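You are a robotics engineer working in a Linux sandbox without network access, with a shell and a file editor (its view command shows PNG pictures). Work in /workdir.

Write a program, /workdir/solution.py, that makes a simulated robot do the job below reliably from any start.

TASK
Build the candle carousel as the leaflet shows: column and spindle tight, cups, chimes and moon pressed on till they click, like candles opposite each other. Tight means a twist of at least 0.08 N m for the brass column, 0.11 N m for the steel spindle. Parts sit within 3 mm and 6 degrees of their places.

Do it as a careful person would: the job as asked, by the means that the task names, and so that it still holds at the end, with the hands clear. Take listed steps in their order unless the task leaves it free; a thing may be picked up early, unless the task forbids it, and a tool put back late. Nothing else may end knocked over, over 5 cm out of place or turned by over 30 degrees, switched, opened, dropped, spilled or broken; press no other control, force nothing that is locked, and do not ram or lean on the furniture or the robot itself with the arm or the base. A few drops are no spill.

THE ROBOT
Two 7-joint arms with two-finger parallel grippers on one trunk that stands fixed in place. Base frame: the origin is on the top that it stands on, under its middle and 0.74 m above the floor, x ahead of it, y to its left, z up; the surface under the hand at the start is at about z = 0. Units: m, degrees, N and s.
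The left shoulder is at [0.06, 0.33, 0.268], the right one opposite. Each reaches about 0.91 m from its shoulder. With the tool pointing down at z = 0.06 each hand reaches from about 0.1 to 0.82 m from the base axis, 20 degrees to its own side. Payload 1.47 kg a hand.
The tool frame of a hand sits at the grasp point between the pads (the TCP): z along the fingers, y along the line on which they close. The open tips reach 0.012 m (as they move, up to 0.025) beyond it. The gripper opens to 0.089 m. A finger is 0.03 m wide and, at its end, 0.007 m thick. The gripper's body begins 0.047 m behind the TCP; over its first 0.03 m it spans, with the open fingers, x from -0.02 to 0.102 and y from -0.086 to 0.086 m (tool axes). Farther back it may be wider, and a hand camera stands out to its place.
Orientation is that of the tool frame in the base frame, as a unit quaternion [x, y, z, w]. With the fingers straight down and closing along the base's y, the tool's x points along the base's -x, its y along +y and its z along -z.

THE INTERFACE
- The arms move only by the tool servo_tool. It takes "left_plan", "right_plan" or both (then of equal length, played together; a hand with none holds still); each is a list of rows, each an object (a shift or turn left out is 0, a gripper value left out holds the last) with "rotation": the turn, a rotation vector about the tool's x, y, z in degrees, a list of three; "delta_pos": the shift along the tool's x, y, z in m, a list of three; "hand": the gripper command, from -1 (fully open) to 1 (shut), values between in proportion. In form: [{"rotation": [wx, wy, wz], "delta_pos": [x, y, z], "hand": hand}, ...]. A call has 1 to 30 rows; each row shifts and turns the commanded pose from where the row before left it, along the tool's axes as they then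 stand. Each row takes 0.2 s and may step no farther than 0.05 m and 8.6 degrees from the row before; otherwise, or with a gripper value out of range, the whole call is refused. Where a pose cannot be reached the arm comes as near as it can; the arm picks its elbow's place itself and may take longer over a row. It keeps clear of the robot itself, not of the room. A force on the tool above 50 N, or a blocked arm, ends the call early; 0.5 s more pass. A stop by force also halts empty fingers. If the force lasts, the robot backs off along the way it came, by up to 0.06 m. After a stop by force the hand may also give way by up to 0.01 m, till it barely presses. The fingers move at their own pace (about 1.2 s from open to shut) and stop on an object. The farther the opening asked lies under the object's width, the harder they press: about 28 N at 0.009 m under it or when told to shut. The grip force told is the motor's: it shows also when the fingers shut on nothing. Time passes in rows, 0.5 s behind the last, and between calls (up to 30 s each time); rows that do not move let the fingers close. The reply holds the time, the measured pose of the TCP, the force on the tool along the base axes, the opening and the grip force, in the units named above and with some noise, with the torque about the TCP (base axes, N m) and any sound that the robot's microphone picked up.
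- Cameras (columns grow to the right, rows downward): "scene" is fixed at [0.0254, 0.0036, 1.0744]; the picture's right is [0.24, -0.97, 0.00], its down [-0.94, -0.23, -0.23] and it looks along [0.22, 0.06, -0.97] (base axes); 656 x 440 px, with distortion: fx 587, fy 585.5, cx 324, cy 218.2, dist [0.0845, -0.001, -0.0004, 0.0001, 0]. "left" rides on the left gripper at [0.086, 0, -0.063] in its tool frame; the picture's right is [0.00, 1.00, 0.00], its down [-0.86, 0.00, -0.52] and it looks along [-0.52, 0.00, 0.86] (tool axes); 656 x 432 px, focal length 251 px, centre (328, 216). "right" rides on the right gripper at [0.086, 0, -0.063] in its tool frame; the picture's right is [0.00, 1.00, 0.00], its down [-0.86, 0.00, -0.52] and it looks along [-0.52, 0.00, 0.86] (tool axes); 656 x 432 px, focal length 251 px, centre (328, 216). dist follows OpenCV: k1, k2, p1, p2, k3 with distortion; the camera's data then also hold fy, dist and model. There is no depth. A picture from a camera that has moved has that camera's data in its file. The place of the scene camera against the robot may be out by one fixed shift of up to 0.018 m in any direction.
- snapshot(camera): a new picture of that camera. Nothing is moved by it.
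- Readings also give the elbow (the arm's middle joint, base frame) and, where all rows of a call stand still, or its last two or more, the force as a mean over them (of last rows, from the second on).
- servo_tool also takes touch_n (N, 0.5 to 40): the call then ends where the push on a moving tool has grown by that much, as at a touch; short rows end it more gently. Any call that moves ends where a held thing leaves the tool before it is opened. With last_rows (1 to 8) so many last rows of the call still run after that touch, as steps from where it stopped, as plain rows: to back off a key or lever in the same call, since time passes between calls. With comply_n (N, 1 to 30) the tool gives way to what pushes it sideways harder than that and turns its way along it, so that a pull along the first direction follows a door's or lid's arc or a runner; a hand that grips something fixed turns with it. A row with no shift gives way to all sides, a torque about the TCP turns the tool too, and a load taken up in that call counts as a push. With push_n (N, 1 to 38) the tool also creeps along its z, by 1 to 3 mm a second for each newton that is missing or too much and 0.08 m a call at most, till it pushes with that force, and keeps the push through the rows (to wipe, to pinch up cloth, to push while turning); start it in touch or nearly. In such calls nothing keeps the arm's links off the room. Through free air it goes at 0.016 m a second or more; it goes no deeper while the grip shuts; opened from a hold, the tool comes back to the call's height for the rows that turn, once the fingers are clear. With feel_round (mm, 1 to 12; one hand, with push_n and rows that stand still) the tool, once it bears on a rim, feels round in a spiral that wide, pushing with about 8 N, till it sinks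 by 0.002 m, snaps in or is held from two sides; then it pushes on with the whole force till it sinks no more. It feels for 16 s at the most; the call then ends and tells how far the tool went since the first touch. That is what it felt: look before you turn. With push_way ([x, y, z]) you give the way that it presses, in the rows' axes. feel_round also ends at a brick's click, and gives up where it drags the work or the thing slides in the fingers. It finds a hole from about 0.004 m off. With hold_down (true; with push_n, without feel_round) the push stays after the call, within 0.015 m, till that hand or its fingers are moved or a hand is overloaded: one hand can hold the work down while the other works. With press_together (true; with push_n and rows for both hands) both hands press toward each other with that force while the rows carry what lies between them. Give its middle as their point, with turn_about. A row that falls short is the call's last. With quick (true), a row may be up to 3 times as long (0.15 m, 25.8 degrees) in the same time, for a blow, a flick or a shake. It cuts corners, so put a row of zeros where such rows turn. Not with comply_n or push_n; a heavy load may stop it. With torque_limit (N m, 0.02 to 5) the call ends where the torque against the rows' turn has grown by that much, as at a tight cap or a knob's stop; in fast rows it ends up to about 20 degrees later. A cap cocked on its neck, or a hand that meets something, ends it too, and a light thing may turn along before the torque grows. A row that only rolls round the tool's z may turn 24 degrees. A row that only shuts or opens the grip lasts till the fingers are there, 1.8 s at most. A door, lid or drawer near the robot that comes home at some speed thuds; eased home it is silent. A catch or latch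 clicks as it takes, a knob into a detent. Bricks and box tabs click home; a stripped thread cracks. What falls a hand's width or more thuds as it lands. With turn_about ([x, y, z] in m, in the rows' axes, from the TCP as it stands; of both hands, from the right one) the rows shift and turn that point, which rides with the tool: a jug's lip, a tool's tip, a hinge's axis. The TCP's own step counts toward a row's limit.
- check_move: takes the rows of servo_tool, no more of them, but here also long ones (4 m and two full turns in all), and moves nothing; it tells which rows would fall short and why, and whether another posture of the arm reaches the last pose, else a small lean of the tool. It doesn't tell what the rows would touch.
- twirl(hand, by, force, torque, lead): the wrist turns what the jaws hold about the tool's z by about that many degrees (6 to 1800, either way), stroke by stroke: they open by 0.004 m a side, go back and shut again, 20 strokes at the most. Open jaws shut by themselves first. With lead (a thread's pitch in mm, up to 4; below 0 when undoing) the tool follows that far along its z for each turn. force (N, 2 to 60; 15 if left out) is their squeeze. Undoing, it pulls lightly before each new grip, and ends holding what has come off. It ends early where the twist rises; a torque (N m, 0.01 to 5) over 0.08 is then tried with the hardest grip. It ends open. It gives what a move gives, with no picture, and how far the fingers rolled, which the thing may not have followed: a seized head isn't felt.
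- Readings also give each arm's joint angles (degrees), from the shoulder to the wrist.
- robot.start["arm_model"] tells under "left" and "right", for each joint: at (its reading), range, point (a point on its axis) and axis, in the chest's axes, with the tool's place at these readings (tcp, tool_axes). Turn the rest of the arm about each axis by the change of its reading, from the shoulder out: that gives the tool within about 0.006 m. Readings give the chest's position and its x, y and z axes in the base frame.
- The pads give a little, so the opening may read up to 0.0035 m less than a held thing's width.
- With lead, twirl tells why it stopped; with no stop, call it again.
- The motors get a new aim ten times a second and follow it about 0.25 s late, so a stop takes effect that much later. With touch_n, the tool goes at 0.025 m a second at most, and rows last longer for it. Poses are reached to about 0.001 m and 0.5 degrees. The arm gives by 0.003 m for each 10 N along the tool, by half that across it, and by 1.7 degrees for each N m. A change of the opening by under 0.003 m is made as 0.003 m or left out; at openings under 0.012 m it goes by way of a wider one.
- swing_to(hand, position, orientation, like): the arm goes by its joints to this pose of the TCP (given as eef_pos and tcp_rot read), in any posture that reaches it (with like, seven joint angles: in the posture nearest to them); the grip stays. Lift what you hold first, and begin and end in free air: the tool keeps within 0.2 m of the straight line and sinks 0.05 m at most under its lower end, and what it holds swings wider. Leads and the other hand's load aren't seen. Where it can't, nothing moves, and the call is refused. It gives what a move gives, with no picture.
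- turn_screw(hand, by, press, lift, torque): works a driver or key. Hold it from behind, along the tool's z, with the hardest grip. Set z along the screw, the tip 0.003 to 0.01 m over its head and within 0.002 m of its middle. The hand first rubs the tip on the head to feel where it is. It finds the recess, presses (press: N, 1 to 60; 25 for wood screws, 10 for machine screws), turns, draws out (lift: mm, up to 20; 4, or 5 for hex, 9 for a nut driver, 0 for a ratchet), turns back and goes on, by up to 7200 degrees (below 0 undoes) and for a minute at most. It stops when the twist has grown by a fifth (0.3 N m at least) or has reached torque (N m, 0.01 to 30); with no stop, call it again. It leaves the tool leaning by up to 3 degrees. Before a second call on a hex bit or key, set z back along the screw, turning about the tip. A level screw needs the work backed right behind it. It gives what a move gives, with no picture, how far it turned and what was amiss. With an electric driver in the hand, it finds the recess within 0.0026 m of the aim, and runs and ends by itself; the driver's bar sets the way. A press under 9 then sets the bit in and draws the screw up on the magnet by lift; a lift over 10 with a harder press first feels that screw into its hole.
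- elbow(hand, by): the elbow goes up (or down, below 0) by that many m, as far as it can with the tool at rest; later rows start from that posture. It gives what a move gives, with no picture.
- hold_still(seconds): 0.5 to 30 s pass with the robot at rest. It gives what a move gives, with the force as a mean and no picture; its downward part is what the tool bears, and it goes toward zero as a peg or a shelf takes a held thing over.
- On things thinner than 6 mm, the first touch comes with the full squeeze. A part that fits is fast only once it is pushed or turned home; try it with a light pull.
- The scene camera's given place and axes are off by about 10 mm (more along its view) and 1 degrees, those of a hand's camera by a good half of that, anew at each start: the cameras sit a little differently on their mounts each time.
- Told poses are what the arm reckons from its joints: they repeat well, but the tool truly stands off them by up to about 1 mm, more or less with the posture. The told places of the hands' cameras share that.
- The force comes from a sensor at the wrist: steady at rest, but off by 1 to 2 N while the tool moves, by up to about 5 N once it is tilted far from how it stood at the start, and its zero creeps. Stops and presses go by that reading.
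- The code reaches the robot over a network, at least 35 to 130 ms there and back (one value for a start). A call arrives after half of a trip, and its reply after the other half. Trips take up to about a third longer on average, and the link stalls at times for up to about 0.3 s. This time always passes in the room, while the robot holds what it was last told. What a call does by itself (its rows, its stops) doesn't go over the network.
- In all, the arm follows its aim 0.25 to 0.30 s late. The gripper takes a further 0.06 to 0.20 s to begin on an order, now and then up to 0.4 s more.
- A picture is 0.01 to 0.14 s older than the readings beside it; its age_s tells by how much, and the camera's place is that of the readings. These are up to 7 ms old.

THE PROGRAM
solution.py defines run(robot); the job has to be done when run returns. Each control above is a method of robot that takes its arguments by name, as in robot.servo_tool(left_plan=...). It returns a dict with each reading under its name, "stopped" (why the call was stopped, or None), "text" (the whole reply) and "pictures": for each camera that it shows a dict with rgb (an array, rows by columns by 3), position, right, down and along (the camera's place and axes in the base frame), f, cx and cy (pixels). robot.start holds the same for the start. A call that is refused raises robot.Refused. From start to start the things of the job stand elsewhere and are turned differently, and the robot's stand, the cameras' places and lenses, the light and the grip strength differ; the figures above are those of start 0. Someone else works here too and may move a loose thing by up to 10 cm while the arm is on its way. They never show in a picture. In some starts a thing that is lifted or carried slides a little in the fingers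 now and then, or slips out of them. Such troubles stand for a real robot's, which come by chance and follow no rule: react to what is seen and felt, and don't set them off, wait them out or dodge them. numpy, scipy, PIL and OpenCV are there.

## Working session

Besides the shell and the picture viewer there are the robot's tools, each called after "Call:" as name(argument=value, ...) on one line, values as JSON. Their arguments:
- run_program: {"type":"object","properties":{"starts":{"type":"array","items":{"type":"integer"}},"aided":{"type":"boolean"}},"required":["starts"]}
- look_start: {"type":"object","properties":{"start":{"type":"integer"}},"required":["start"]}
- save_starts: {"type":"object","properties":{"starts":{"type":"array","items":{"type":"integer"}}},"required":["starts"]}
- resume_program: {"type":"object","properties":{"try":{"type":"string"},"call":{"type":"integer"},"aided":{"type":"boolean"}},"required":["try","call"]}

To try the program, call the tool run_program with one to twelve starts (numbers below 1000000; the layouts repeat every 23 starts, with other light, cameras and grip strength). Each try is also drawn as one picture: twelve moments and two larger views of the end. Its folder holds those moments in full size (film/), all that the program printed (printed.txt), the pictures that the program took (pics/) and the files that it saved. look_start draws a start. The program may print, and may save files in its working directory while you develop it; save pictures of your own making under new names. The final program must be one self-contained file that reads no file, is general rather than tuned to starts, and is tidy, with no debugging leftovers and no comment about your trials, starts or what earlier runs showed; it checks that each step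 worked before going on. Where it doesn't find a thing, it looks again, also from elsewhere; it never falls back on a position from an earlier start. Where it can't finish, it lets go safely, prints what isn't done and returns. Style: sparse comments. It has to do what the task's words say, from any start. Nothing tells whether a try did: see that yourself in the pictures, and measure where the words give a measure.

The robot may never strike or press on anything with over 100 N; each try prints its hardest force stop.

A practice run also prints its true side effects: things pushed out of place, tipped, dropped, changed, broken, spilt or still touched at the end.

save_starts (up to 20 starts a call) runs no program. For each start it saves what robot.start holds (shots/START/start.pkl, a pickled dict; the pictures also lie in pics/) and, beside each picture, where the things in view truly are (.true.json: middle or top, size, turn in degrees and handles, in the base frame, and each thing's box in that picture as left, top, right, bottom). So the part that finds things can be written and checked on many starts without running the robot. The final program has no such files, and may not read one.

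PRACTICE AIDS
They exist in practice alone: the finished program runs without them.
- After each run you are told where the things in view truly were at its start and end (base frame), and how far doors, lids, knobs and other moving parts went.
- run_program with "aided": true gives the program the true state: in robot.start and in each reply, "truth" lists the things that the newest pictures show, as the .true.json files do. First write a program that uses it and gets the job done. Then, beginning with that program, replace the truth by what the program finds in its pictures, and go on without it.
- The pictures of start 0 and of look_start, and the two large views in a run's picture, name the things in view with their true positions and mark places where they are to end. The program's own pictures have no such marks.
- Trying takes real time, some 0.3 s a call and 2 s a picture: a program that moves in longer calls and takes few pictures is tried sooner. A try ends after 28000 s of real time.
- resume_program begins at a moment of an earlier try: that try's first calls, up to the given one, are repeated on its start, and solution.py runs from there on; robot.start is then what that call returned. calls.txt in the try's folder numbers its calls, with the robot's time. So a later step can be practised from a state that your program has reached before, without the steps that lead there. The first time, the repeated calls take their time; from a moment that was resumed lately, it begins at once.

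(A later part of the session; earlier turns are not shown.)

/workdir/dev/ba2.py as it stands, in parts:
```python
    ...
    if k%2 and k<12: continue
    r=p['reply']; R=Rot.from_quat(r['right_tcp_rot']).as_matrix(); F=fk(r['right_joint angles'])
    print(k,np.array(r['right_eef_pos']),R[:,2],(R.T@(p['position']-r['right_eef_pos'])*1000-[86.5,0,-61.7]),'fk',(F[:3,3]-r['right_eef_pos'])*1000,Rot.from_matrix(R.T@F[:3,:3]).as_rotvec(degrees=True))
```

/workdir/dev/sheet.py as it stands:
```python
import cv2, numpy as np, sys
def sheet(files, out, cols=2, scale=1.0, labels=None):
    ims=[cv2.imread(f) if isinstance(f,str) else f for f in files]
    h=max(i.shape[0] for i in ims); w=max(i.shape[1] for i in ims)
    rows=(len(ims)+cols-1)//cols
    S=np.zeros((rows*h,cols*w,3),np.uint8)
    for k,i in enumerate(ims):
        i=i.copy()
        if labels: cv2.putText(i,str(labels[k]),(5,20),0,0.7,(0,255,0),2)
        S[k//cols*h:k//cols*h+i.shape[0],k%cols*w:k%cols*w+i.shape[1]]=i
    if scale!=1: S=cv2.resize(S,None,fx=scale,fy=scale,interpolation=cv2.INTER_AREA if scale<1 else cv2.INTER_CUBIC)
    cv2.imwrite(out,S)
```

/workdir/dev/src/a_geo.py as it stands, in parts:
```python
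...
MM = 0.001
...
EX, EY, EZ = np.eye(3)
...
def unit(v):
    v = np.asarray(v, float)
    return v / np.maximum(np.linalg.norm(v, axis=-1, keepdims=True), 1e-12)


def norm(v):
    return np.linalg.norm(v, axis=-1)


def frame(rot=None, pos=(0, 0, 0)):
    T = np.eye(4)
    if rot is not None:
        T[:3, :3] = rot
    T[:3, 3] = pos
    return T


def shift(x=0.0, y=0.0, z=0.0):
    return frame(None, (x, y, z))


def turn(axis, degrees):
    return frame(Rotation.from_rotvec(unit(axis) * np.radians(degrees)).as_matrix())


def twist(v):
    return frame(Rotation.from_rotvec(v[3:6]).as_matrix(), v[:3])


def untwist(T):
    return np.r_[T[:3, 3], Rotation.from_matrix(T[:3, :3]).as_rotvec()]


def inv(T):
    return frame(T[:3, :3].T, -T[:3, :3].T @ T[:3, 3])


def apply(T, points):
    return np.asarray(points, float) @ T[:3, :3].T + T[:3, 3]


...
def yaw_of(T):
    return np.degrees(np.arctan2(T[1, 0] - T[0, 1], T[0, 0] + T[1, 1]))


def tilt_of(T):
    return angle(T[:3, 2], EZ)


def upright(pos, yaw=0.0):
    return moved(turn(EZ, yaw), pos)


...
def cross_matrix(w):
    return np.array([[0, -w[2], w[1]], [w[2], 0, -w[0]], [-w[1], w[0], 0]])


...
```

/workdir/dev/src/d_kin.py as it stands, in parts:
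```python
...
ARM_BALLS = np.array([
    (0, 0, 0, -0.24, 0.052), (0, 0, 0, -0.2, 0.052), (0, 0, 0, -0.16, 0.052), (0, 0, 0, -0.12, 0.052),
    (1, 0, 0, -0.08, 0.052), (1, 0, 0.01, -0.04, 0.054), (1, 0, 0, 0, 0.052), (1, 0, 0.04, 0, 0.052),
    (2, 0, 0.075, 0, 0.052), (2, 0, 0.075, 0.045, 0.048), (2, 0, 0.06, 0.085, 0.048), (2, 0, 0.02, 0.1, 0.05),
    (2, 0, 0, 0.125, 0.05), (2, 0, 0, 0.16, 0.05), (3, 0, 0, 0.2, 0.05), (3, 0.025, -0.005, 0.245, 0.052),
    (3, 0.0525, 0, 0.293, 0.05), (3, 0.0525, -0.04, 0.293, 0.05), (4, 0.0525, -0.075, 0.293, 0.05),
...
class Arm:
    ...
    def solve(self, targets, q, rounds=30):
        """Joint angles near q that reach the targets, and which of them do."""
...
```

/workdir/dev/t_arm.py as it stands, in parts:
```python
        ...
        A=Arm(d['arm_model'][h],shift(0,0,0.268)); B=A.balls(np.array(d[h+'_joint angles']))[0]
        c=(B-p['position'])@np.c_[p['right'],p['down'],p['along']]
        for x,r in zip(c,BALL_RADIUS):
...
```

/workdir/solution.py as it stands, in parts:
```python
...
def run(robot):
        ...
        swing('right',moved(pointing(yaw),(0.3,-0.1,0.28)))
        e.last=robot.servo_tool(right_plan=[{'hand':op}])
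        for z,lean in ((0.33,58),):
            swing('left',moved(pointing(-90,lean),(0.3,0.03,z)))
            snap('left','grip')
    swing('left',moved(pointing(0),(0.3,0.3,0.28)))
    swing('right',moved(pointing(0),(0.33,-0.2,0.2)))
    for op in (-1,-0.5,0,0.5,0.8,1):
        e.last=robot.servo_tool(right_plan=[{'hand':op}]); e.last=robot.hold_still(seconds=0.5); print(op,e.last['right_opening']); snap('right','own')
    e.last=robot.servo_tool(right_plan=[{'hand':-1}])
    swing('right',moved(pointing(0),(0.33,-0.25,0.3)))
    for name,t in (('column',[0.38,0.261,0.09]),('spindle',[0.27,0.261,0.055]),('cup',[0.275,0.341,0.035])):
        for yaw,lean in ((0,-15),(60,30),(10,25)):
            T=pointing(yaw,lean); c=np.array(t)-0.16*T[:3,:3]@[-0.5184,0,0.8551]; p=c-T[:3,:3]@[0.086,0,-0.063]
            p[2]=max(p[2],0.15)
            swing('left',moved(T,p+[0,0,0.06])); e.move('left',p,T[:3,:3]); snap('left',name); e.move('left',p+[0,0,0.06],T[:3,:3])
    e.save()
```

View /workdir/dev/v/a.png

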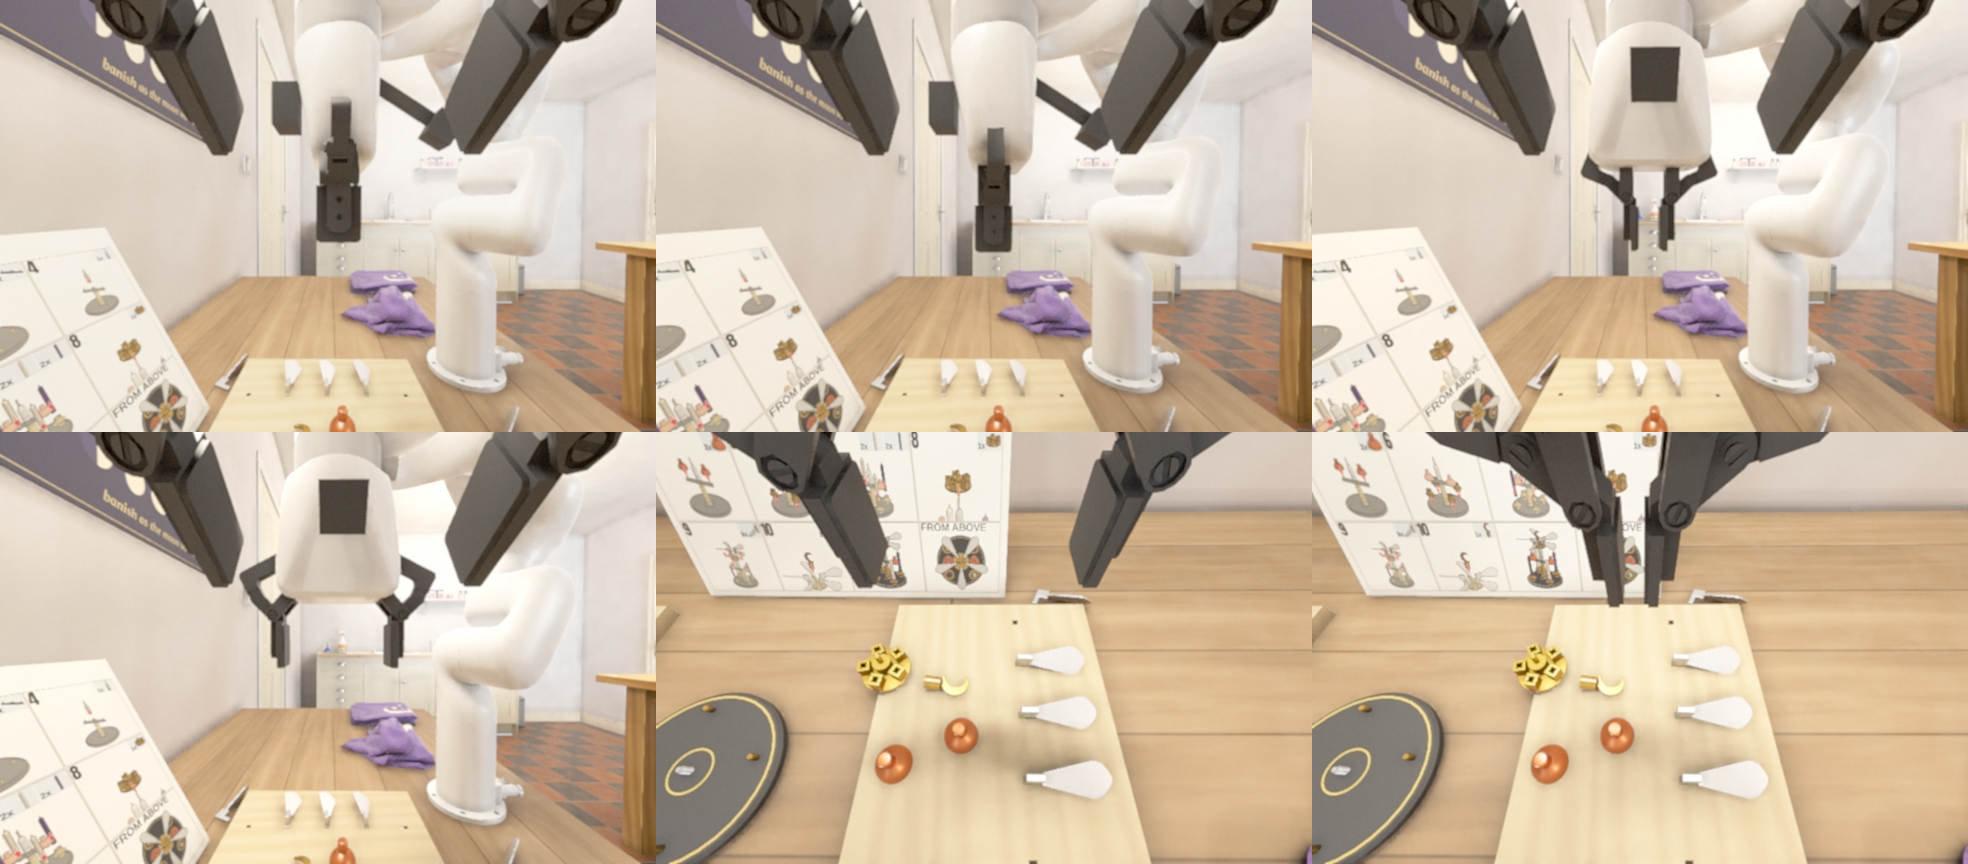

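View /workdir/dev/v/b.png

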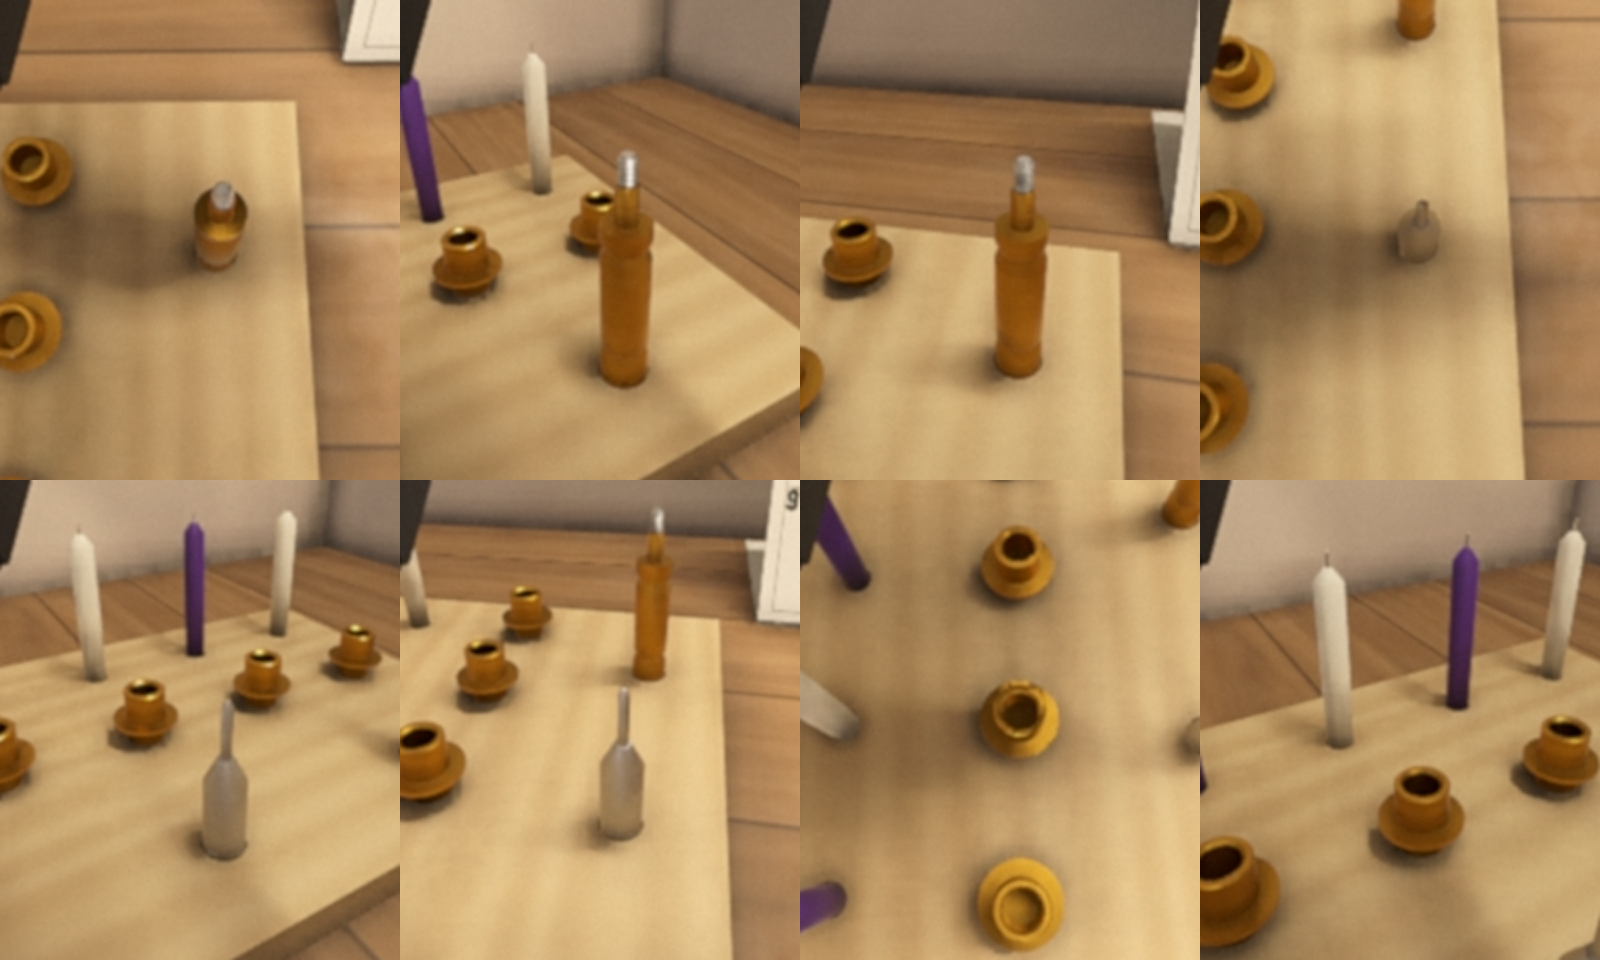

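```bash
cd /workdir
cat > dev/src/b_shape.py <<'E'


# ---------------------------------------------------------------- shapes (sizes in mm)

def circle(r, z, x=0.0, y=0.0, n=32):
    a = np.arange(n) * 2 * np.pi / n
    return np.c_[x + r * np.cos(a), y + r * np.sin(a), np.full(n, z)]


def lathe(*profile, x=0.0, y=0.0, n=24):
    return np.vstack([circle(r, z, x, y, n) for r, z in profile])


def rod(r, z0, z1, **where):
    return lathe((r, z0), (r, z1), **where)


def block(xs, ys, zs):
    return np.array(list(itertools.product(xs, ys, zs)), float)


def square(half, z, x=0.0):
    return np.array([(x + half, half, z), (x - half, half, z), (x - half, -half, z), (x + half, -half, z)])


def along(a, b, spacing):
    n = max(1, round(norm(b - a) / spacing))
    return a + (np.arange(n)[:, None] + 0.5) / n * (b - a)


class Shape:
    """A union of convex pieces, with samples along every edge that can show in a picture.

    marks are (outline, face normal, tone): holes and painted lines, darker (-1) or brighter (+1) inside.
    """

    def __init__(self, pieces, marks=(), tone=0, spacing=1.3):
        rows, planes, self.pieces = [], [], [np.asarray(p) * MM for p in pieces]
        for points in self.pieces:
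            hull = ConvexHull(points)
            planes.append(hull.equations[np.unique(hull.equations.round(5), axis=0, return_index=True)[1]])
            for i, (corners, beside) in enumerate(zip(hull.simplices, hull.neighbors)):
                for k, j in enumerate(beside):
                    n1, n2 = hull.equations[i, :3], hull.equations[j, :3]
                    if j > i and n1 @ n2 < 0.9998:
                        a, b = points[np.delete(corners, k)]
                        rows += [(p, unit(b - a), n1, n2, unit(n1 + n2), (n1 @ n2 < 0.5, tone, len(planes) - 1))
                                 for p in along(a, b, spacing * MM)]
        for outline, normal, mark_tone in marks:
            outline, normal = np.asarray(outline) * MM, np.asarray(normal, float)
            for a, b in zip(outline, np.roll(outline, -1, 0)):
                out = unit(np.cross(b - a, normal))
                out *= np.sign(out @ (a - outline.mean(0)))
                rows += [(p, unit(b - a), normal, normal, out, (2, mark_tone, -1)) for p in along(a, b, spacing * MM)]
        self.planes = np.vstack(planes)
        self.first = np.cumsum([0] + [len(p) for p in planes[:-1]])
        rows = np.array(rows)
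        depth = self.depth(rows[:, 0])
        mine = np.arange(len(planes)) == rows[:, 5, 2:3]
        buried = np.where(mine, 1, self.depth(rows[:, 0] + 0.15 * MM * rows[:, 4])).min(1) < 0.05 * MM
        rows = rows[np.where(rows[:, 5, 0] == 2, depth.min(1) > -0.2 * MM, ~buried)]
        self.at, self.tangent, self.n1, self.n2, self.out = rows[:, :5].transpose(1, 0, 2).copy()
        self.crease, self.tone = rows[:, 5, 0], rows[:, 5, 1]
        self.corners = np.vstack(self.pieces)
        self.middle = (self.corners.min(0) + self.corners.max(0)) / 2
        self.radius = norm(self.corners - self.middle).max()
        cells = np.floor(self.at / (2 * spacing * MM))
        self.skin = self.at[np.unique(cells, axis=0, return_index=True)[1]]

    def depth(self, points):
        """How far each point is outside of each piece."""
        return np.maximum.reduceat(points @ self.planes[:, :3].T + self.planes[:, 3], self.first, 1)

    def crossing(self, eye, points):
        """Where the lines from the eye (0) through the points (1) enter each piece; inf where they miss."""
        slope = ((points - eye) @ self.planes[:, :3].T).astype(np.float32)
        room = -(self.planes[:, :3] @ eye + self.planes[:, 3] + 0.1 * MM).astype(np.float32)
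        t = room / np.where(np.abs(slope) < 1e-9, np.float32(1e-9), slope)
        enter = np.maximum.reduceat(np.where(slope < 0, t, 0), self.first, 1)
        leave = np.minimum.reduceat(np.where(slope < 0, np.inf, t), self.first, 1)
        return np.where(enter < leave, enter, np.inf).min(1)

    def contour(self, eye, most=260):
        """The edge samples seen from the eye, and which of them lie on the outer outline."""
        sight = eye - self.at
        f1, f2 = (sight * self.n1).sum(1) > 0, (sight * self.n2).sum(1) > 0
        index = np.flatnonzero((f1 != f2) | (f1 & (self.crease > 0)))
        index = index[np.linspace(0, len(index) - 1, min(len(index), most)).astype(int)]
        hit = self.crossing(eye, self.at[index] + 0.25 * MM * self.out[index] * (self.crease[index, None] < 2))
        index, hit = index[hit > 1], hit[hit > 1]
        return index, np.isinf(hit) & (f1 != f2)[index]
E
cat > dev/src/e_fit.py <<'E'


# ---------------------------------------------------------------- pictures and edge fitting

def adjoint(T):
    R = T[:3, :3]
    return np.block([[R, cross_matrix(T[:3, 3]) @ R], [np.zeros((3, 3)), R]])


def spread(mm, degrees):
    return np.r_[np.broadcast_to(mm, 3) * MM, np.radians(np.broadcast_to(degrees, 3))]


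class Pose:
    """An estimated pose: T is the estimate, sigma how far along its own axes it may be from where it began."""

    def __init__(self, T, sigma=None):
        self.T, self.first, self.sigma = T.copy(), T.copy(), sigma


class Body(Pose):
    def __init__(self, shape, T, sigma=None):
        super().__init__(T, sigma)
        self.shape = shape


class View:
    """One picture; mount corrects the told place of the camera on its hand, error that of the hand."""

    def __init__(self, picture, mount, fingers=()):
        self.rgb = cv2.GaussianBlur(picture["rgb"].astype(np.float32), (0, 0), 0.6)
        axes = np.c_[picture["right"], picture["down"], picture["along"]]
        self.told = frame(Rotation.from_matrix(axes).as_matrix(), picture["position"])
        self.f, self.centre = picture["f"], np.array([picture["cx"], picture["cy"]]) - 0.5
        self.size = np.array(self.rgb.shape[1::-1])
        self.mount, self.error, self.fingers = mount, Pose(np.eye(4)), list(fingers)

    def camera(self, riding=False):
        return self.told @ self.mount.T if riding else self.told @ self.mount.T @ self.error.T

    def pixels(self, local):
        return local[..., :2] / np.maximum(local[..., 2:], 1e-3) * self.f + self.centre

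    def project(self, points):
        return self.pixels(apply(inv(self.camera()), points))

    def within(self, uv, margin=3):
        return ((uv > margin) & (uv < self.size - 1 - margin)).all(-1)

    def ground(self, uv, z):
        """Where the pixels' rays meet the level z."""
        C = self.camera()
        rays = np.c_[(np.atleast_2d(uv) - self.centre) / self.f, np.ones(np.size(uv) // 2)] @ C[:3, :3].T
        return C[:3, 3] + rays * (z - C[2, 3]) / np.minimum(rays[:, 2:], -1e-3)

    def sample(self, uv, image=None):
        uv = uv.astype(np.float32)
        return cv2.remap(self.rgb if image is None else image, uv[..., 0], uv[..., 1], cv2.INTER_LINEAR,
                         borderMode=cv2.BORDER_REPLICATE)

    def hidden(self, points, others):
        eye, hidden = self.camera()[:3, 3], np.zeros(len(points), bool)
        rays, reach = unit(points - eye), norm(points - eye)
        for other in others:
            to_middle = apply(other.T, other.shape.middle) - eye
            near = ~hidden & (norm(np.cross(rays, to_middle)) < other.shape.radius)
            near &= reach > norm(to_middle) - other.shape.radius
            if near.any():
                back = inv(other.T)
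                hidden[near] = other.shape.crossing(apply(back, eye), apply(back, points[near])) < 0.995
        return hidden

    def contour(self, body, others=(), most=260):
        T = inv(self.camera()) @ body.T
        if T[2, 3] + body.shape.radius < 0.02:
            return np.zeros(0, int), np.zeros(0, bool)
        index, outer = body.shape.contour(inv(T)[:3, 3], most)
        local = apply(T, body.shape.at[index])
        seen = self.within(self.pixels(local)) & (local[:, 2] > 0.02)
        index, outer = index[seen], outer[seen]
        seen = ~self.hidden(apply(body.T, body.shape.at[index]), [o for o in [*self.fingers, *others] if o is not body])
        return index[seen], outer[seen]

    def lines(self, body, index):
        """The samples in the camera's frame, their pixels and the outward normals there."""
        T = inv(self.camera(body in self.fingers)) @ body.T
        local = apply(T, body.shape.at[index])
        uv = self.pixels(local)
        run = unit(self.pixels(local + 1e-4 * body.shape.tangent[index] @ T[:3, :3].T) - uv)
        out = self.pixels(local + 1e-4 * body.shape.out[index] @ T[:3, :3].T) - uv
        normal = run[:, ::-1] * (1, -1)
        return local, uv, normal * np.where((normal * out).sum(1, keepdims=True) < 0, -1, 1)

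    def edges(self, uv, normal, reach, tone):
        """Offset and strength (0 to 1) of the likeliest edge across each sample."""
        steps = np.arange(-np.ceil(reach) - 1.5, np.ceil(reach) + 1.6, 0.5)
        line = uv[:, None] + steps[:, None] * normal[:, None]
        side = normal[:, None, ::-1] * (1, -1)
        colour = (self.sample(line) + self.sample(line + side) + self.sample(line - side)) / 3
        change = colour[:, 2:] - colour[:, :-2]
        slope, level = norm(change), colour[:, 1:-1] + 25
        relative = change / level
        contrast = np.sqrt(relative.mean(2) ** 2 + 9 * relative.var(2))
        contrast[change.sum(2) * tone[:, None] > 0] = 0
        before, here, after = slope[:, :-2], slope[:, 1:-1], slope[:, 2:]
        offset = steps[2:-2] + 0.25 * np.clip((before - after) / np.minimum(before - 2 * here + after, -1e-6), -1, 1)
        strength = contrast[:, 1:-1] ** 2 / (contrast[:, 1:-1] ** 2 + 0.05 ** 2) * ((here >= before) & (here > after))
        merit = strength * (1 + 0.15 * np.log(contrast[:, 1:-1] + 1e-3)) * np.exp(-0.7 * (offset / reach) ** 2)
        best = np.arange(len(uv)), merit.argmax(1)
        return offset[best], strength[best]


def fit(sights, others=(), reaches=(6, 4, 3, 2, 1.5, 1.5), most=260):
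    """Moves every pose with a sigma until the bodies' edges lie on those in the views; sights are (view, body)."""
    linked = [p for view, body in sights for p in (body, view.mount, view.error) if p.sigma is not None]
    free = list(dict.fromkeys(linked))
    bodies = list(dict.fromkeys([*others, *(b for v, b in sights if b not in v.fingers)]))
    for reach in reaches:
        matches = []
        for view, body in sights:
            index, outer = view.contour(body, bodies, most)
            if len(index) > 5:
                _, uv, normal = view.lines(body, index)
                marked = body.shape.crease[index] == 2
                offset, strength = view.edges(uv, normal, reach, body.shape.tone[index] * (outer | marked))
                weight = strength * np.where(outer, 1, np.where(marked, 0.6, 0.2)) * min(1, 60 / len(index))
                matches.append((view, body, index, uv + offset[:, None] * normal, normal, weight))
        for _ in range(2):
            H = np.diag(np.concatenate([p.sigma ** -2.0 for p in free]))
            g = H @ np.concatenate([untwist(inv(p.T) @ p.first) for p in free])
            for view, body, index, found, normal, weight in matches:
                riding = body in view.fingers
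                T = inv(view.camera(riding)) @ body.T
                local = apply(T, body.shape.at[index])
                miss = ((found - view.pixels(local)) * normal).sum(1)
                a = view.f / local[:, 2:] * np.c_[normal, -(normal * local[:, :2]).sum(1) / local[:, 2]]
                J, links = np.c_[a, np.cross(local, a)], np.zeros((6, len(g)))
                for pose, link in ((body, adjoint(T)), (view.mount, -np.eye(6)), (view.error, -np.eye(6) * (not riding))):
                    if pose.sigma is not None:
                        links[:, 6 * free.index(pose):6 * free.index(pose) + 6] = link
                w = weight / (0.35 * reach) ** 2 / (1 + (miss / (0.45 * reach)) ** 2)
                H += links.T @ (J.T * w) @ J @ links
                g += links.T @ (J.T * w) @ miss
            for pose, step in zip(free, np.linalg.solve(H, g).reshape(-1, 6)):
                pose.T = pose.T @ twist(step)


def agreement(view, body, others=(), tolerance=0.8):
    """How much of the body's outline lies on edges in the view (0 to 1), and how long it is in samples."""
    index, outer = view.contour(body, others)
    shown = outer | (body.shape.crease[index] == 2)
    if shown.sum() < 6:
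        return 0.0, 0
    index = index[shown]
    _, uv, normal = view.lines(body, index)
    offset, strength = view.edges(uv, normal, 2 * tolerance, body.shape.tone[index])
    return float(np.mean(strength * np.exp(-0.5 * (offset / tolerance) ** 2))), len(index)
E
cat > dev/lib.py <<'E'
import glob,pickle,sys,time,json
for _f in sorted(glob.glob('/workdir/dev/src/*.py')): exec(compile(open(_f).read(),_f,'exec'))
sys.path.insert(0,'/workdir/dev')
from sheet import sheet
np.set_printoptions(precision=2,suppress=True,linewidth=200)
def draw(view,bodies,centre=None,half=60,scale=4,others=(),gamma=1.0,rot=True):
    c=view.project(apply(bodies[0].T,bodies[0].shape.middle)) if centre is None else np.array(centre,float)
    half=np.broadcast_to(half,2)
    o=np.round(c-half); M=np.array([[scale,0,-o[0]*scale],[0,scale,-o[1]*scale]],float)
    im=cv2.warpAffine(view.rgb[:,:,::-1].copy(),M,(int(2*half[0]*scale),int(2*half[1]*scale)),flags=cv2.INTER_CUBIC)
    im=(255*np.clip(im/255,0,1)**gamma).astype(np.uint8)
    for b in bodies:
        idx,outer=view.contour(b,list(others)+list(bodies),500)
        if len(idx)==0: continue
        _,uv,n=view.lines(b,idx)
        for p,k in zip((uv-o)*scale,outer):
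            if scale>2: cv2.circle(im,(int(p[0]*8),int(p[1]*8)),8,(255,0,0) if k else (0,160,0),-1,cv2.LINE_AA,3)
            elif 0<=p[0]<im.shape[1]-1 and 0<=p[1]<im.shape[0]-1: im[int(p[1]+.5),int(p[0]+.5)]=(255,0,0) if k else (0,200,0)
    return cv2.rotate(im,cv2.ROTATE_180) if rot else im
E
cat > dev/t1.py <<'E'
exec(open('/workdir/dev/lib.py').read())
P=[p for n,p in pickle.load(open('runs/006_start0/pics.pkl','rb'))]
im=P[6]['rgb'].astype(float)
print(im[300,196:216].mean(1)); print(im[300,410:430].mean(1))
im=P[0]['rgb'].astype(float); print(im[205,288:302].mean(1),im[205,332:346].mean(1))
# gripper as seen by the other hand, unprojected on the tool's mid planes
ims=[]
for k,ax in ((1,1),(3,0),(4,0)):
    p=P[k]; v=View(p,Pose(np.eye(4))); r=p['reply']; T=frame(Rotation.from_quat(r['right_tcp_rot']).as_matrix(),r['right_eef_pos'])
    a,z=np.meshgrid(np.arange(-110,110,1/3),np.arange(-170,40,1/3)); G=np.zeros(a.shape+(3,)); G[...,1-ax]=a; G[...,2]=z
    im=(255*(v.sample(v.project(apply(T,G*MM)))[:,:,::-1]/255)**0.6).astype(np.uint8).copy()
    for t in range(-100,101,20): cv2.line(im,((t+110)*3,0),((t+110)*3,700),(0,0,255) if t else (255,0,0),1); cv2.putText(im,str(t),((t+110)*3,625),0,0.4,(0,0,0))
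    for t in range(-160,41,20): cv2.line(im,(0,(t+170)*3),(700,(t+170)*3),(0,0,255) if t else (255,0,0),1); cv2.putText(im,str(t),(0,(t+170)*3),0,0.4,(0,0,0))
    ims.append(im); print(apply(inv(T),v.told[:3,3]),r['right_opening'])
sheet(ims,'dev/v/a.png',cols=3)
E
python3 dev/t1.py
```

```text
[132.   132.   132.33 134.67 133.   116.33  78.67  45.33  36.67  36.33  38.    40.33  39.67  39.33  38.    37.67  39.67  39.67  36.33  26.33]
[215.67 146.33  79.67  86.67 104.67 103.33 100.67  99.33 108.67 138.   161.   155.67 139.33 113.67  93.    86.   101.33 139.67 147.67 105.  ]
[174.   175.67 175.   168.67 166.   162.   122.33  63.33  28.33  24.    24.33  23.33  22.67  21.67] [ 25.33  27.    28.67  30.    30.67  29.    32.33  57.33  89.33 103.   105.   105.67 107.   109.  ]
[ 0.    0.23 -0.01] 0.0177
[ 0.23 -0.   -0.01] 0.0177
[ 0.23 -0.   -0.01] 0.0887
```

View /workdir/dev/v/a.png

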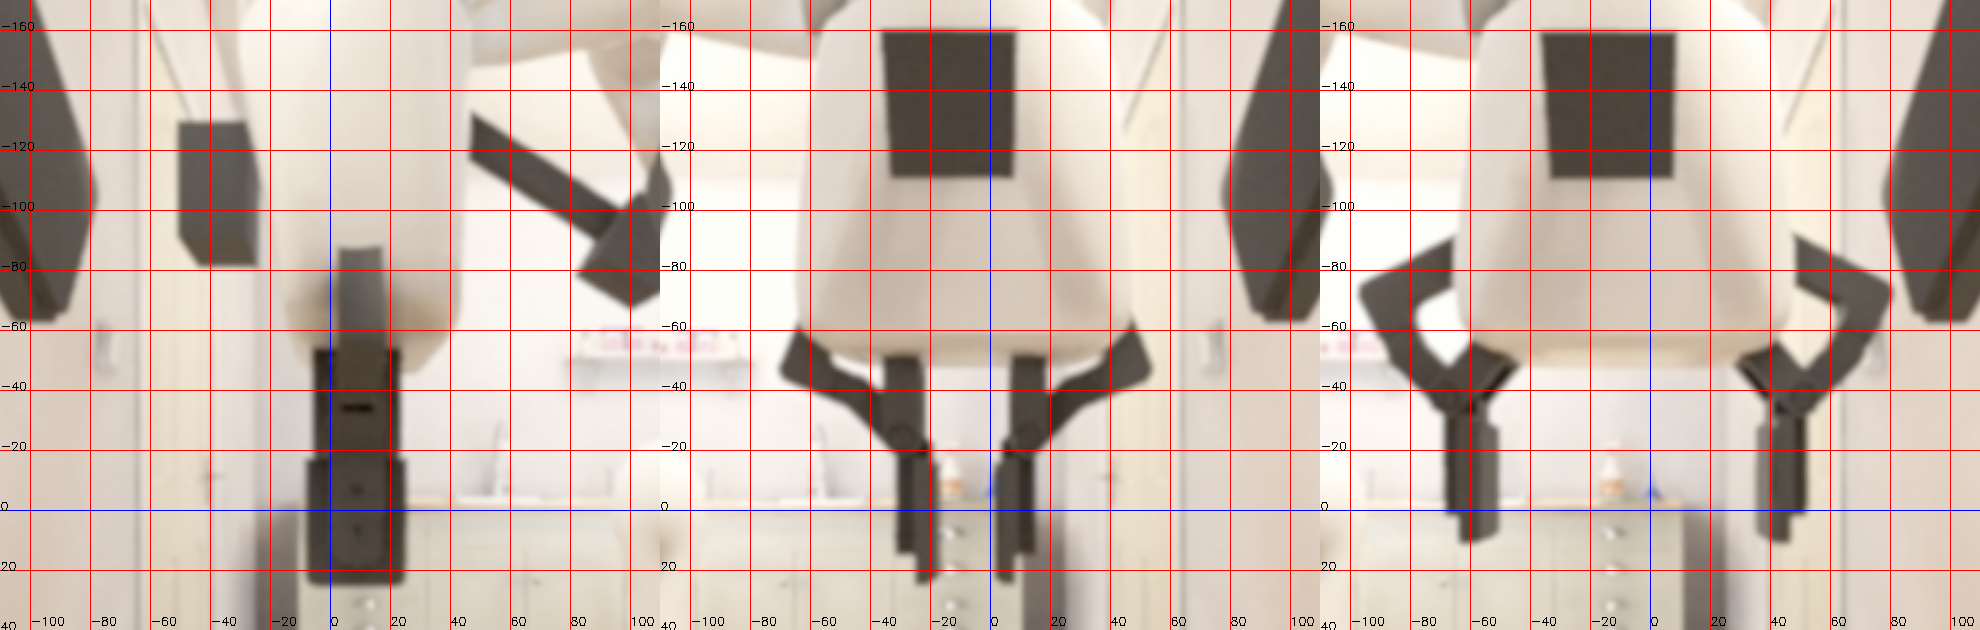

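```bash
cd /workdir
cat > dev/dims.py <<'E'
exec(open('/workdir/dev/lib.py').read())
from scipy.spatial import cKDTree
def fitdims(make,par,groups,fixed=(),reaches=(4,3,2,1.5,1.5),prior=1.0,others=(),verbose=True):
    """groups: list of (body, views); bodies share the shape make(**par)"""
    names=[k for k in par if k not in fixed]; par=dict(par); p0=dict(par)
    for reach in reaches:
        S=make(**par); D=[]
        for k in names:
            S2=make(**{**par,k:par[k]+0.01})
            j=cKDTree(S2.at+0.002*S2.out+0.001*S2.n1*S2.n2).query(S.at+0.002*S.out+0.001*S.n1*S.n2)[1]
            d=(S2.at[j]-S.at); d-=S.tangent*(d*S.tangent).sum(1)[:,None]; d[norm(d)>0.06*MM]=0
            D.append(d/0.01)
        D=np.array(D); M=[]
        for b,vs in groups:
            b.shape=S
            for v in vs:
                idx,outer=v.contour(b,others,700)
                if len(idx)<8: continue
                _,uv,n=v.lines(b,idx); mk=S.crease[idx]==2
                off,st=v.edges(uv,n,reach,S.tone[idx]*(outer|mk))
                M.append((v,b,idx,uv+off[:,None]*n,n,st*np.where(outer,1,np.where(mk,.6,.3))*min(1,150/len(idx))))
        free=list(dict.fromkeys(p for v,b,*_ in M for p in (b,v.mount,v.error) if p.sigma is not None)); nd=len(names); N=nd+6*len(free)
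        th=np.zeros(nd)
        for it in range(3):
            H=np.diag(np.concatenate([np.full(nd,prior**-2.)]+[p.sigma**-2. for p in free]))
            g=H@np.concatenate([[p0[k]-par[k]-t for k,t in zip(names,th)]]+[untwist(inv(p.T)@p.first) for p in free]); E=[]
            for v,b,idx,found,n,w in M:
                rid=b in v.fingers; T=inv(v.camera(rid))@b.T; loc=apply(T,S.at[idx]+np.einsum('k,kij->ij',th,D[:,idx]))
                miss=((found-v.pixels(loc))*n).sum(1); a=v.f/loc[:,2:]*np.c_[n,-(n*loc[:,:2]).sum(1)/loc[:,2]]
                J6=np.c_[a,np.cross(loc,a)]; J=np.zeros((len(idx),N)); J[:,:nd]=np.einsum('kij,ij->ik',D[:,idx],a@T[:3,:3])
                for p,l in ((b,adjoint(T)),(v.mount,-np.eye(6)),(v.error,-np.eye(6)*(not rid))):
                    if p.sigma is not None: i=nd+6*free.index(p); J[:,i:i+6]=J6@l
                ww=w/(0.35*reach)**2/(1+(miss/(0.45*reach))**2); H+=(J.T*ww)@J; g+=(J.T*ww)@miss; E.append(miss[w>0.3*w.max()])
            s=np.linalg.solve(H,g); th+=s[:nd]
            for p,x in zip(free,s[nd:].reshape(-1,6)): p.T=p.T@twist(x)
        for k,t in zip(names,th): par[k]+=t
    sd=np.sqrt(np.diag(np.linalg.inv(H))[:nd]); S=make(**par)
    for b,vs in groups: b.shape=S
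    if verbose: print(' '.join('%s=%.2f(%.2f)'%(k,par[k],s) for k,s in zip(names,sd)),'| med',np.median(np.abs(np.concatenate(E))).round(2))
    return par
def pr(T): return '%s yaw %.1f tilt %.1f'%(T[:3,3]*1000,yaw_of(T),tilt_of(T))
def tip_z(opening):
    a=np.arccos((opening/2-0.008997)/0.055)-np.arctan2(42.039,35.465)
    return 0.012+0.035465*np.sin(a)+0.042039*(np.cos(a)-1)
def toolT(r,h): return frame(Rotation.from_quat(r[h+'_tcp_rot']).as_matrix(),r[h+'_eef_pos'])
def mk_base(R=78,H=14,ch=1.5,pr_=58,pinr=3,pinh=9,sr=3,sh=11,g1=72,g2=70,g3=19,g4=17.5):
    pins=[rod(pinr,H-1,H+pinh,x=pr_*np.cos(a),y=pr_*np.sin(a),n=12) for a in np.radians([45,135,225,315])]
    return Shape([lathe((R,1),(R,H-ch),(R-ch,H),n=96),rod(sr,H-1,H+sh,n=12)]+pins,[(circle(r,H,n=64),EZ,t) for r,t in ((g1,1),(g2,-1),(g3,1),(g4,-1))],tone=0,spacing=2)
E
cat > dev/t2.py <<'E'
exec(open('/workdir/dev/dims.py').read())
P=[p for n,p in pickle.load(open('runs/005_start0/pics.pkl','rb'))]
m=Pose(twist(np.r_[-0.005,-0.0033,-0.009,np.radians([-0.075,0.551,0])]))
V=[View(p,m) for p in P]
b=Body(mk_base(),upright((0.259,0.071,0),-34),spread((5,5,3),(0.1,0.1,50)))
sheet([draw(V[i],[b],half=(170,150),scale=2.5) for i in (37,38,39,41)],'dev/v/a.png',scale=0.8)
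E
python3 dev/t2.py
```

```text
(no output)
```

View /workdir/dev/v/a.png

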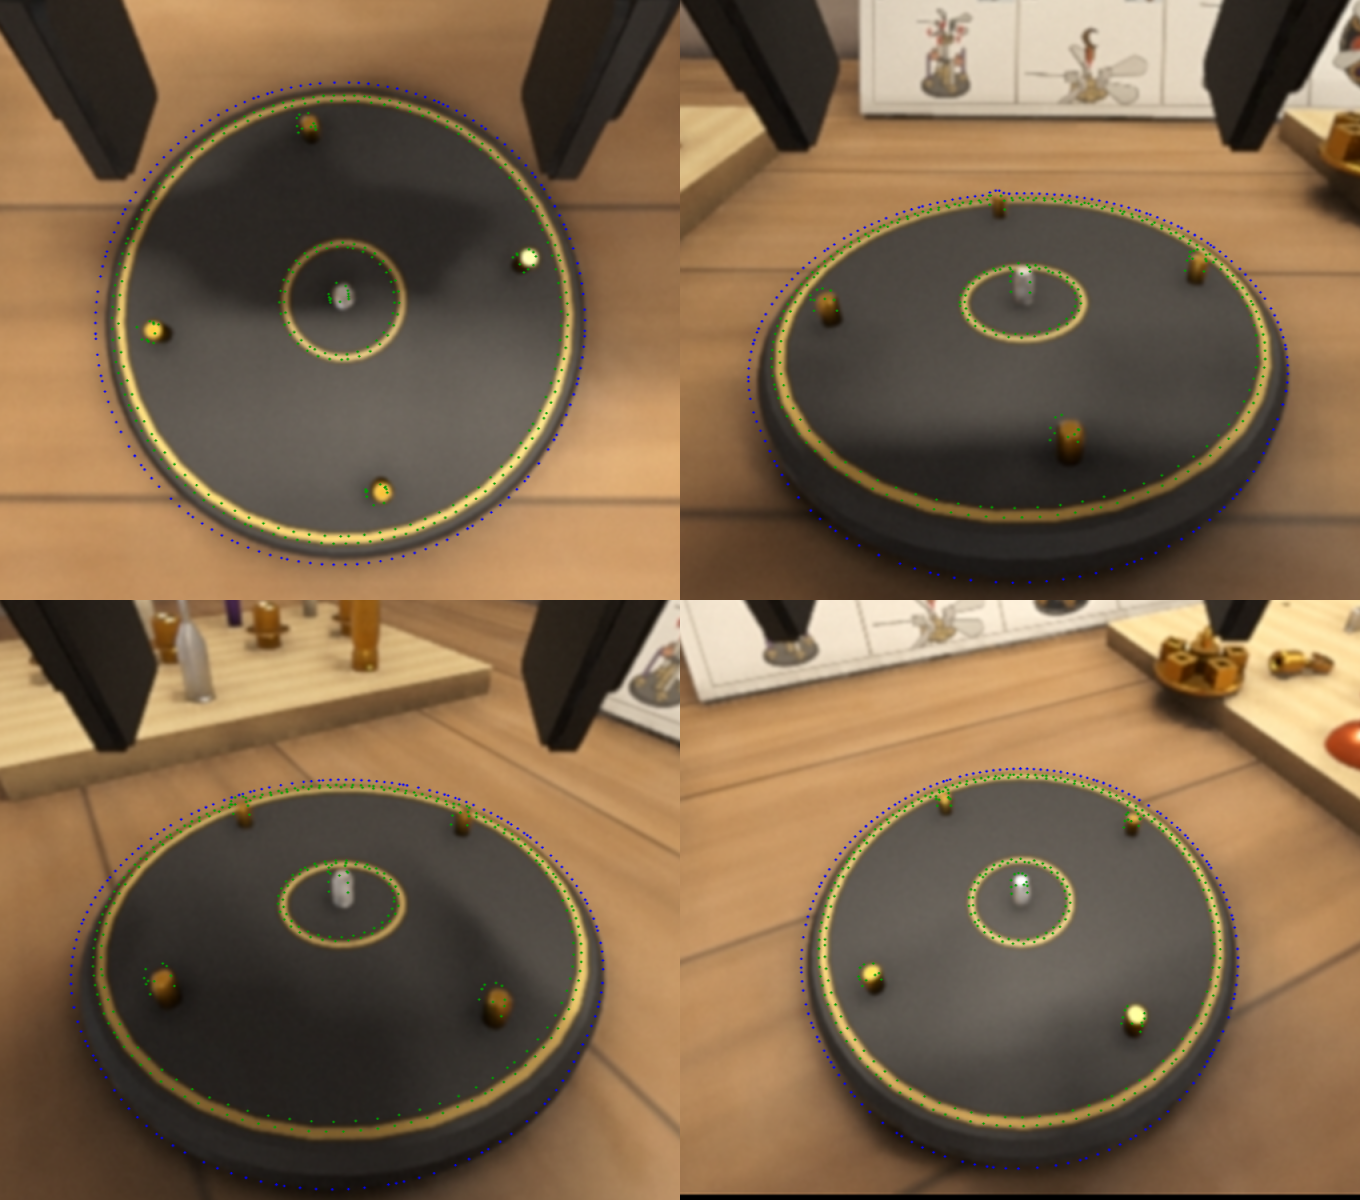

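```bash
cd /workdir; python3 - <<'E'
s=open('dev/src/b_shape.py').read()
s=s.replace('"""The edge samples seen from the eye, and which of them lie on the outer outline."""','"""The edge samples seen from the eye, and how surely each shows: 1 on the outer outline."""')
s=s.replace("        return index, np.isinf(hit) & (f1 != f2)[index]\n","""        rim = (f1 != f2)[index]
        clear = (rim & ((hit - 1) * norm(sight[index]) > 3 * MM)) | (self.crease[index] == 2)
        return index, np.where(rim & np.isinf(hit), 1, np.where(clear, 0.6, 0.2))
""")
open('dev/src/b_shape.py','w').write(s)
s=open('dev/src/e_fit.py').read()
s=s.replace("np.zeros(0, int), np.zeros(0, bool)","np.zeros(0, int), np.zeros(0)")
s=s.replace("index, outer","index, trust").replace("outer[seen]","trust[seen]")
s=s.replace("""                marked = body.shape.crease[index] == 2
                offset, strength = view.edges(uv, normal, reach, body.shape.tone[index] * (outer | marked))
                weight = strength * np.where(outer, 1, np.where(marked, 0.6, 0.2)) * min(1, 60 / len(index))
""","""                offset, strength = view.edges(uv, normal, reach, body.shape.tones(index, trust))
                weight = strength * trust * min(1, 60 / len(index))
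""")
s=s.replace("""    shown = outer | (body.shape.crease[index] == 2)
    if shown.sum() < 6:
        return 0.0, 0
    index = index[shown]
""","""    index, trust = index[trust > 0.5], trust[trust > 0.5]
    if len(index) < 6:
        return 0.0, 0
""").replace("2 * tolerance, body.shape.tone[index])","2 * tolerance, body.shape.tones(index, trust))")
open('dev/src/e_fit.py','w').write(s)
open('dev/src/b_shape.py','a').write('''
    def tones(self, index, trust):
        return self.tone[index] * ((trust == 1) | (self.crease[index] == 2))
''')
s=open('dev/dims.py').read()
s=s.replace("st*np.where(outer,1,np.where(mk,.6,.3))","st*outer").replace("S.tone[idx]*(outer|mk)","S.tones(idx,outer)")
open('dev/dims.py','w').write(s)
s=open('dev/lib.py').read().replace("zip((uv-o)*scale,outer)","zip((uv-o)*scale,outer>0.5)")
open('dev/lib.py','w').write(s)
E
cat >> dev/dims.py <<'E'
def mk_finger(w=15.5,t=5.5,tip=0,c=1.5,bw=10,bt=12.5,bz=10,face=0):
    pad=np.vstack([block((-w,w),(face,t),(-42,tip-c)),block((c-w,w-c),(face,t),(tip,))])
    return Shape([pad,block((-bw,bw),(t-1,bt),(-45,-bz))],tone=-1,spacing=1.3)
NOM={'right':frame(Rotation.from_euler('zyx',[90,-31.15,0],degrees=True).as_matrix(),[0.0862,0,-0.0617]),'left':frame(Rotation.from_euler('zyx',[90,-31.15,0],degrees=True).as_matrix(),[0.0862,0,-0.0639])}
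def add_fingers(v,h,opening,S):
    T=v.told@inv(NOM[h]); v.fingers=[Body(S,T@turn(EZ,a)@shift(0,opening/2,tip_z(opening))) for a in (0,180)]
E
cat > dev/t2.py <<'E'
exec(open('/workdir/dev/dims.py').read())
P=[p for n,p in pickle.load(open('runs/005_start0/pics.pkl','rb'))]
P6=[p for n,p in pickle.load(open('runs/006_start0/pics.pkl','rb'))]
m=Pose(twist(np.r_[-0.005,-0.0033,-0.009,np.radians([-0.075,0.551,0])]),spread(5,0.05))
V=[View(p,m) for p in P]; W=[View(p,m) for p in P6[6:12]]
S=mk_finger()
for v,p in zip(V+W,P+P6[6:12]): add_fingers(v,'right',p['reply']['right_opening'],S)
FV=W[:5]+[V[i] for i in (17,22,32,37)]
fit([(v,f) for v in FV for f in v.fingers]); print(untwist(m.T)*1000)
fp=fitdims(mk_finger,dict(w=15.5,t=5.5,tip=0,c=1.5,bw=10,bt=12.5,bz=10,face=0),[(f,[v]) for v in FV for f in v.fingers]); print(untwist(m.T)*1000)
m.sigma=None
for v in V: v.error.sigma=spread(0.4,0.1)
b=Body(mk_base(),upright((0.259,0.071,0),-34),spread((5,5,3),(0.1,0.1,50)))
def mk_base(R=78,H=14,ch=3,cz=4,pr_=58,pinr=3,pinh=9,sr=3,sh=11,g1=72,g2=69.5,g3=20,g4=18,z0=2):
    pins=[rod(pinr,H-1,H+pinh,x=pr_*np.cos(a),y=pr_*np.sin(a),n=12) for a in np.radians([45,135,225,315])]
    return Shape([lathe((R,z0),(R,H-cz),(R-ch,H),n=96),rod(sr,H-1,H+sh,n=12)]+pins,[(circle(r,H,n=64),EZ,t) for r,t in ((g1,1),(g2,-1),(g3,1),(g4,-1))],tone=0,spacing=2)
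import inspect
par={k:v.default for k,v in inspect.signature(mk_base).parameters.items()}
b.shape=mk_base(); BV=[V[i] for i in (37,38,39,40,41,12,14,24,25,29,30)]
fit([(v,b) for v in BV]); 
par=fitdims(mk_base,par,[(b,BV)],fixed=('H',),prior=2); print(pr(b.T))
print(np.array([untwist(v.error.T) for v in BV])*1000)
sheet([draw(V[i],[b],half=(170,120),scale=2.5) for i in (38,39)]+[draw(W[i],W[i].fingers,centre=(328,330),half=(170,90),scale=2.5,gamma=0.6) for i in (0,3)],'dev/v/a.png')
E
time python3 dev/t2.py
```

```text
[-4.19 -2.36 -7.58 -1.7   9.83 -0.39]
w=15.12(0.04) t=7.01(0.03) tip=-0.16(0.06) c=1.18(0.09) bw=7.36(0.08) bt=13.69(0.04) bz=10.48(0.09) face=0.18(0.02) | med 0.22
[-4.09 -2.4  -8.64  0.42  8.84 -1.61]
R=77.75(0.09) ch=8.19(0.55) cz=3.44(0.07) pr_=57.93(0.11) pinr=2.58(0.07) pinh=8.56(0.16) sr=2.87(0.14) sh=10.24(0.29) g1=72.52(0.08) g2=69.93(0.08) g3=19.80(0.06) g4=17.52(0.06) z0=3.60(0.11) | med 0.27
[259.58  70.47  -1.05] yaw -33.8 tilt 0.2
[[ 0.11 -0.25 -0.1   0.84  0.49  0.16]
 [-0.04 -0.46  0.19 -0.31 -0.33 -0.29]
 [-0.18 -0.21  0.08  0.47  0.07  0.79]
 [-0.32 -0.27 -0.1  -0.61 -0.45  0.6 ]
 [-0.05 -0.43  0.29 -0.29 -0.42 -0.39]
 [ 0.27 -0.33  0.    0.42 -0.35 -0.5 ]
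 [-0.13  0.08 -0.18 -2.24  0.46  0.81]
 [ 0.    0.31 -0.27 -2.38  0.61  0.57]
 [-0.02  0.24 -0.2  -2.82  0.52  0.71]
 [-0.03  0.2  -0.12 -1.75  0.16  0.32]
 [-0.14  0.28 -0.08 -2.03 -0.77 -0.34]]
real	0m6.809s
user	0m11.693s
sys	0m0.391s
```

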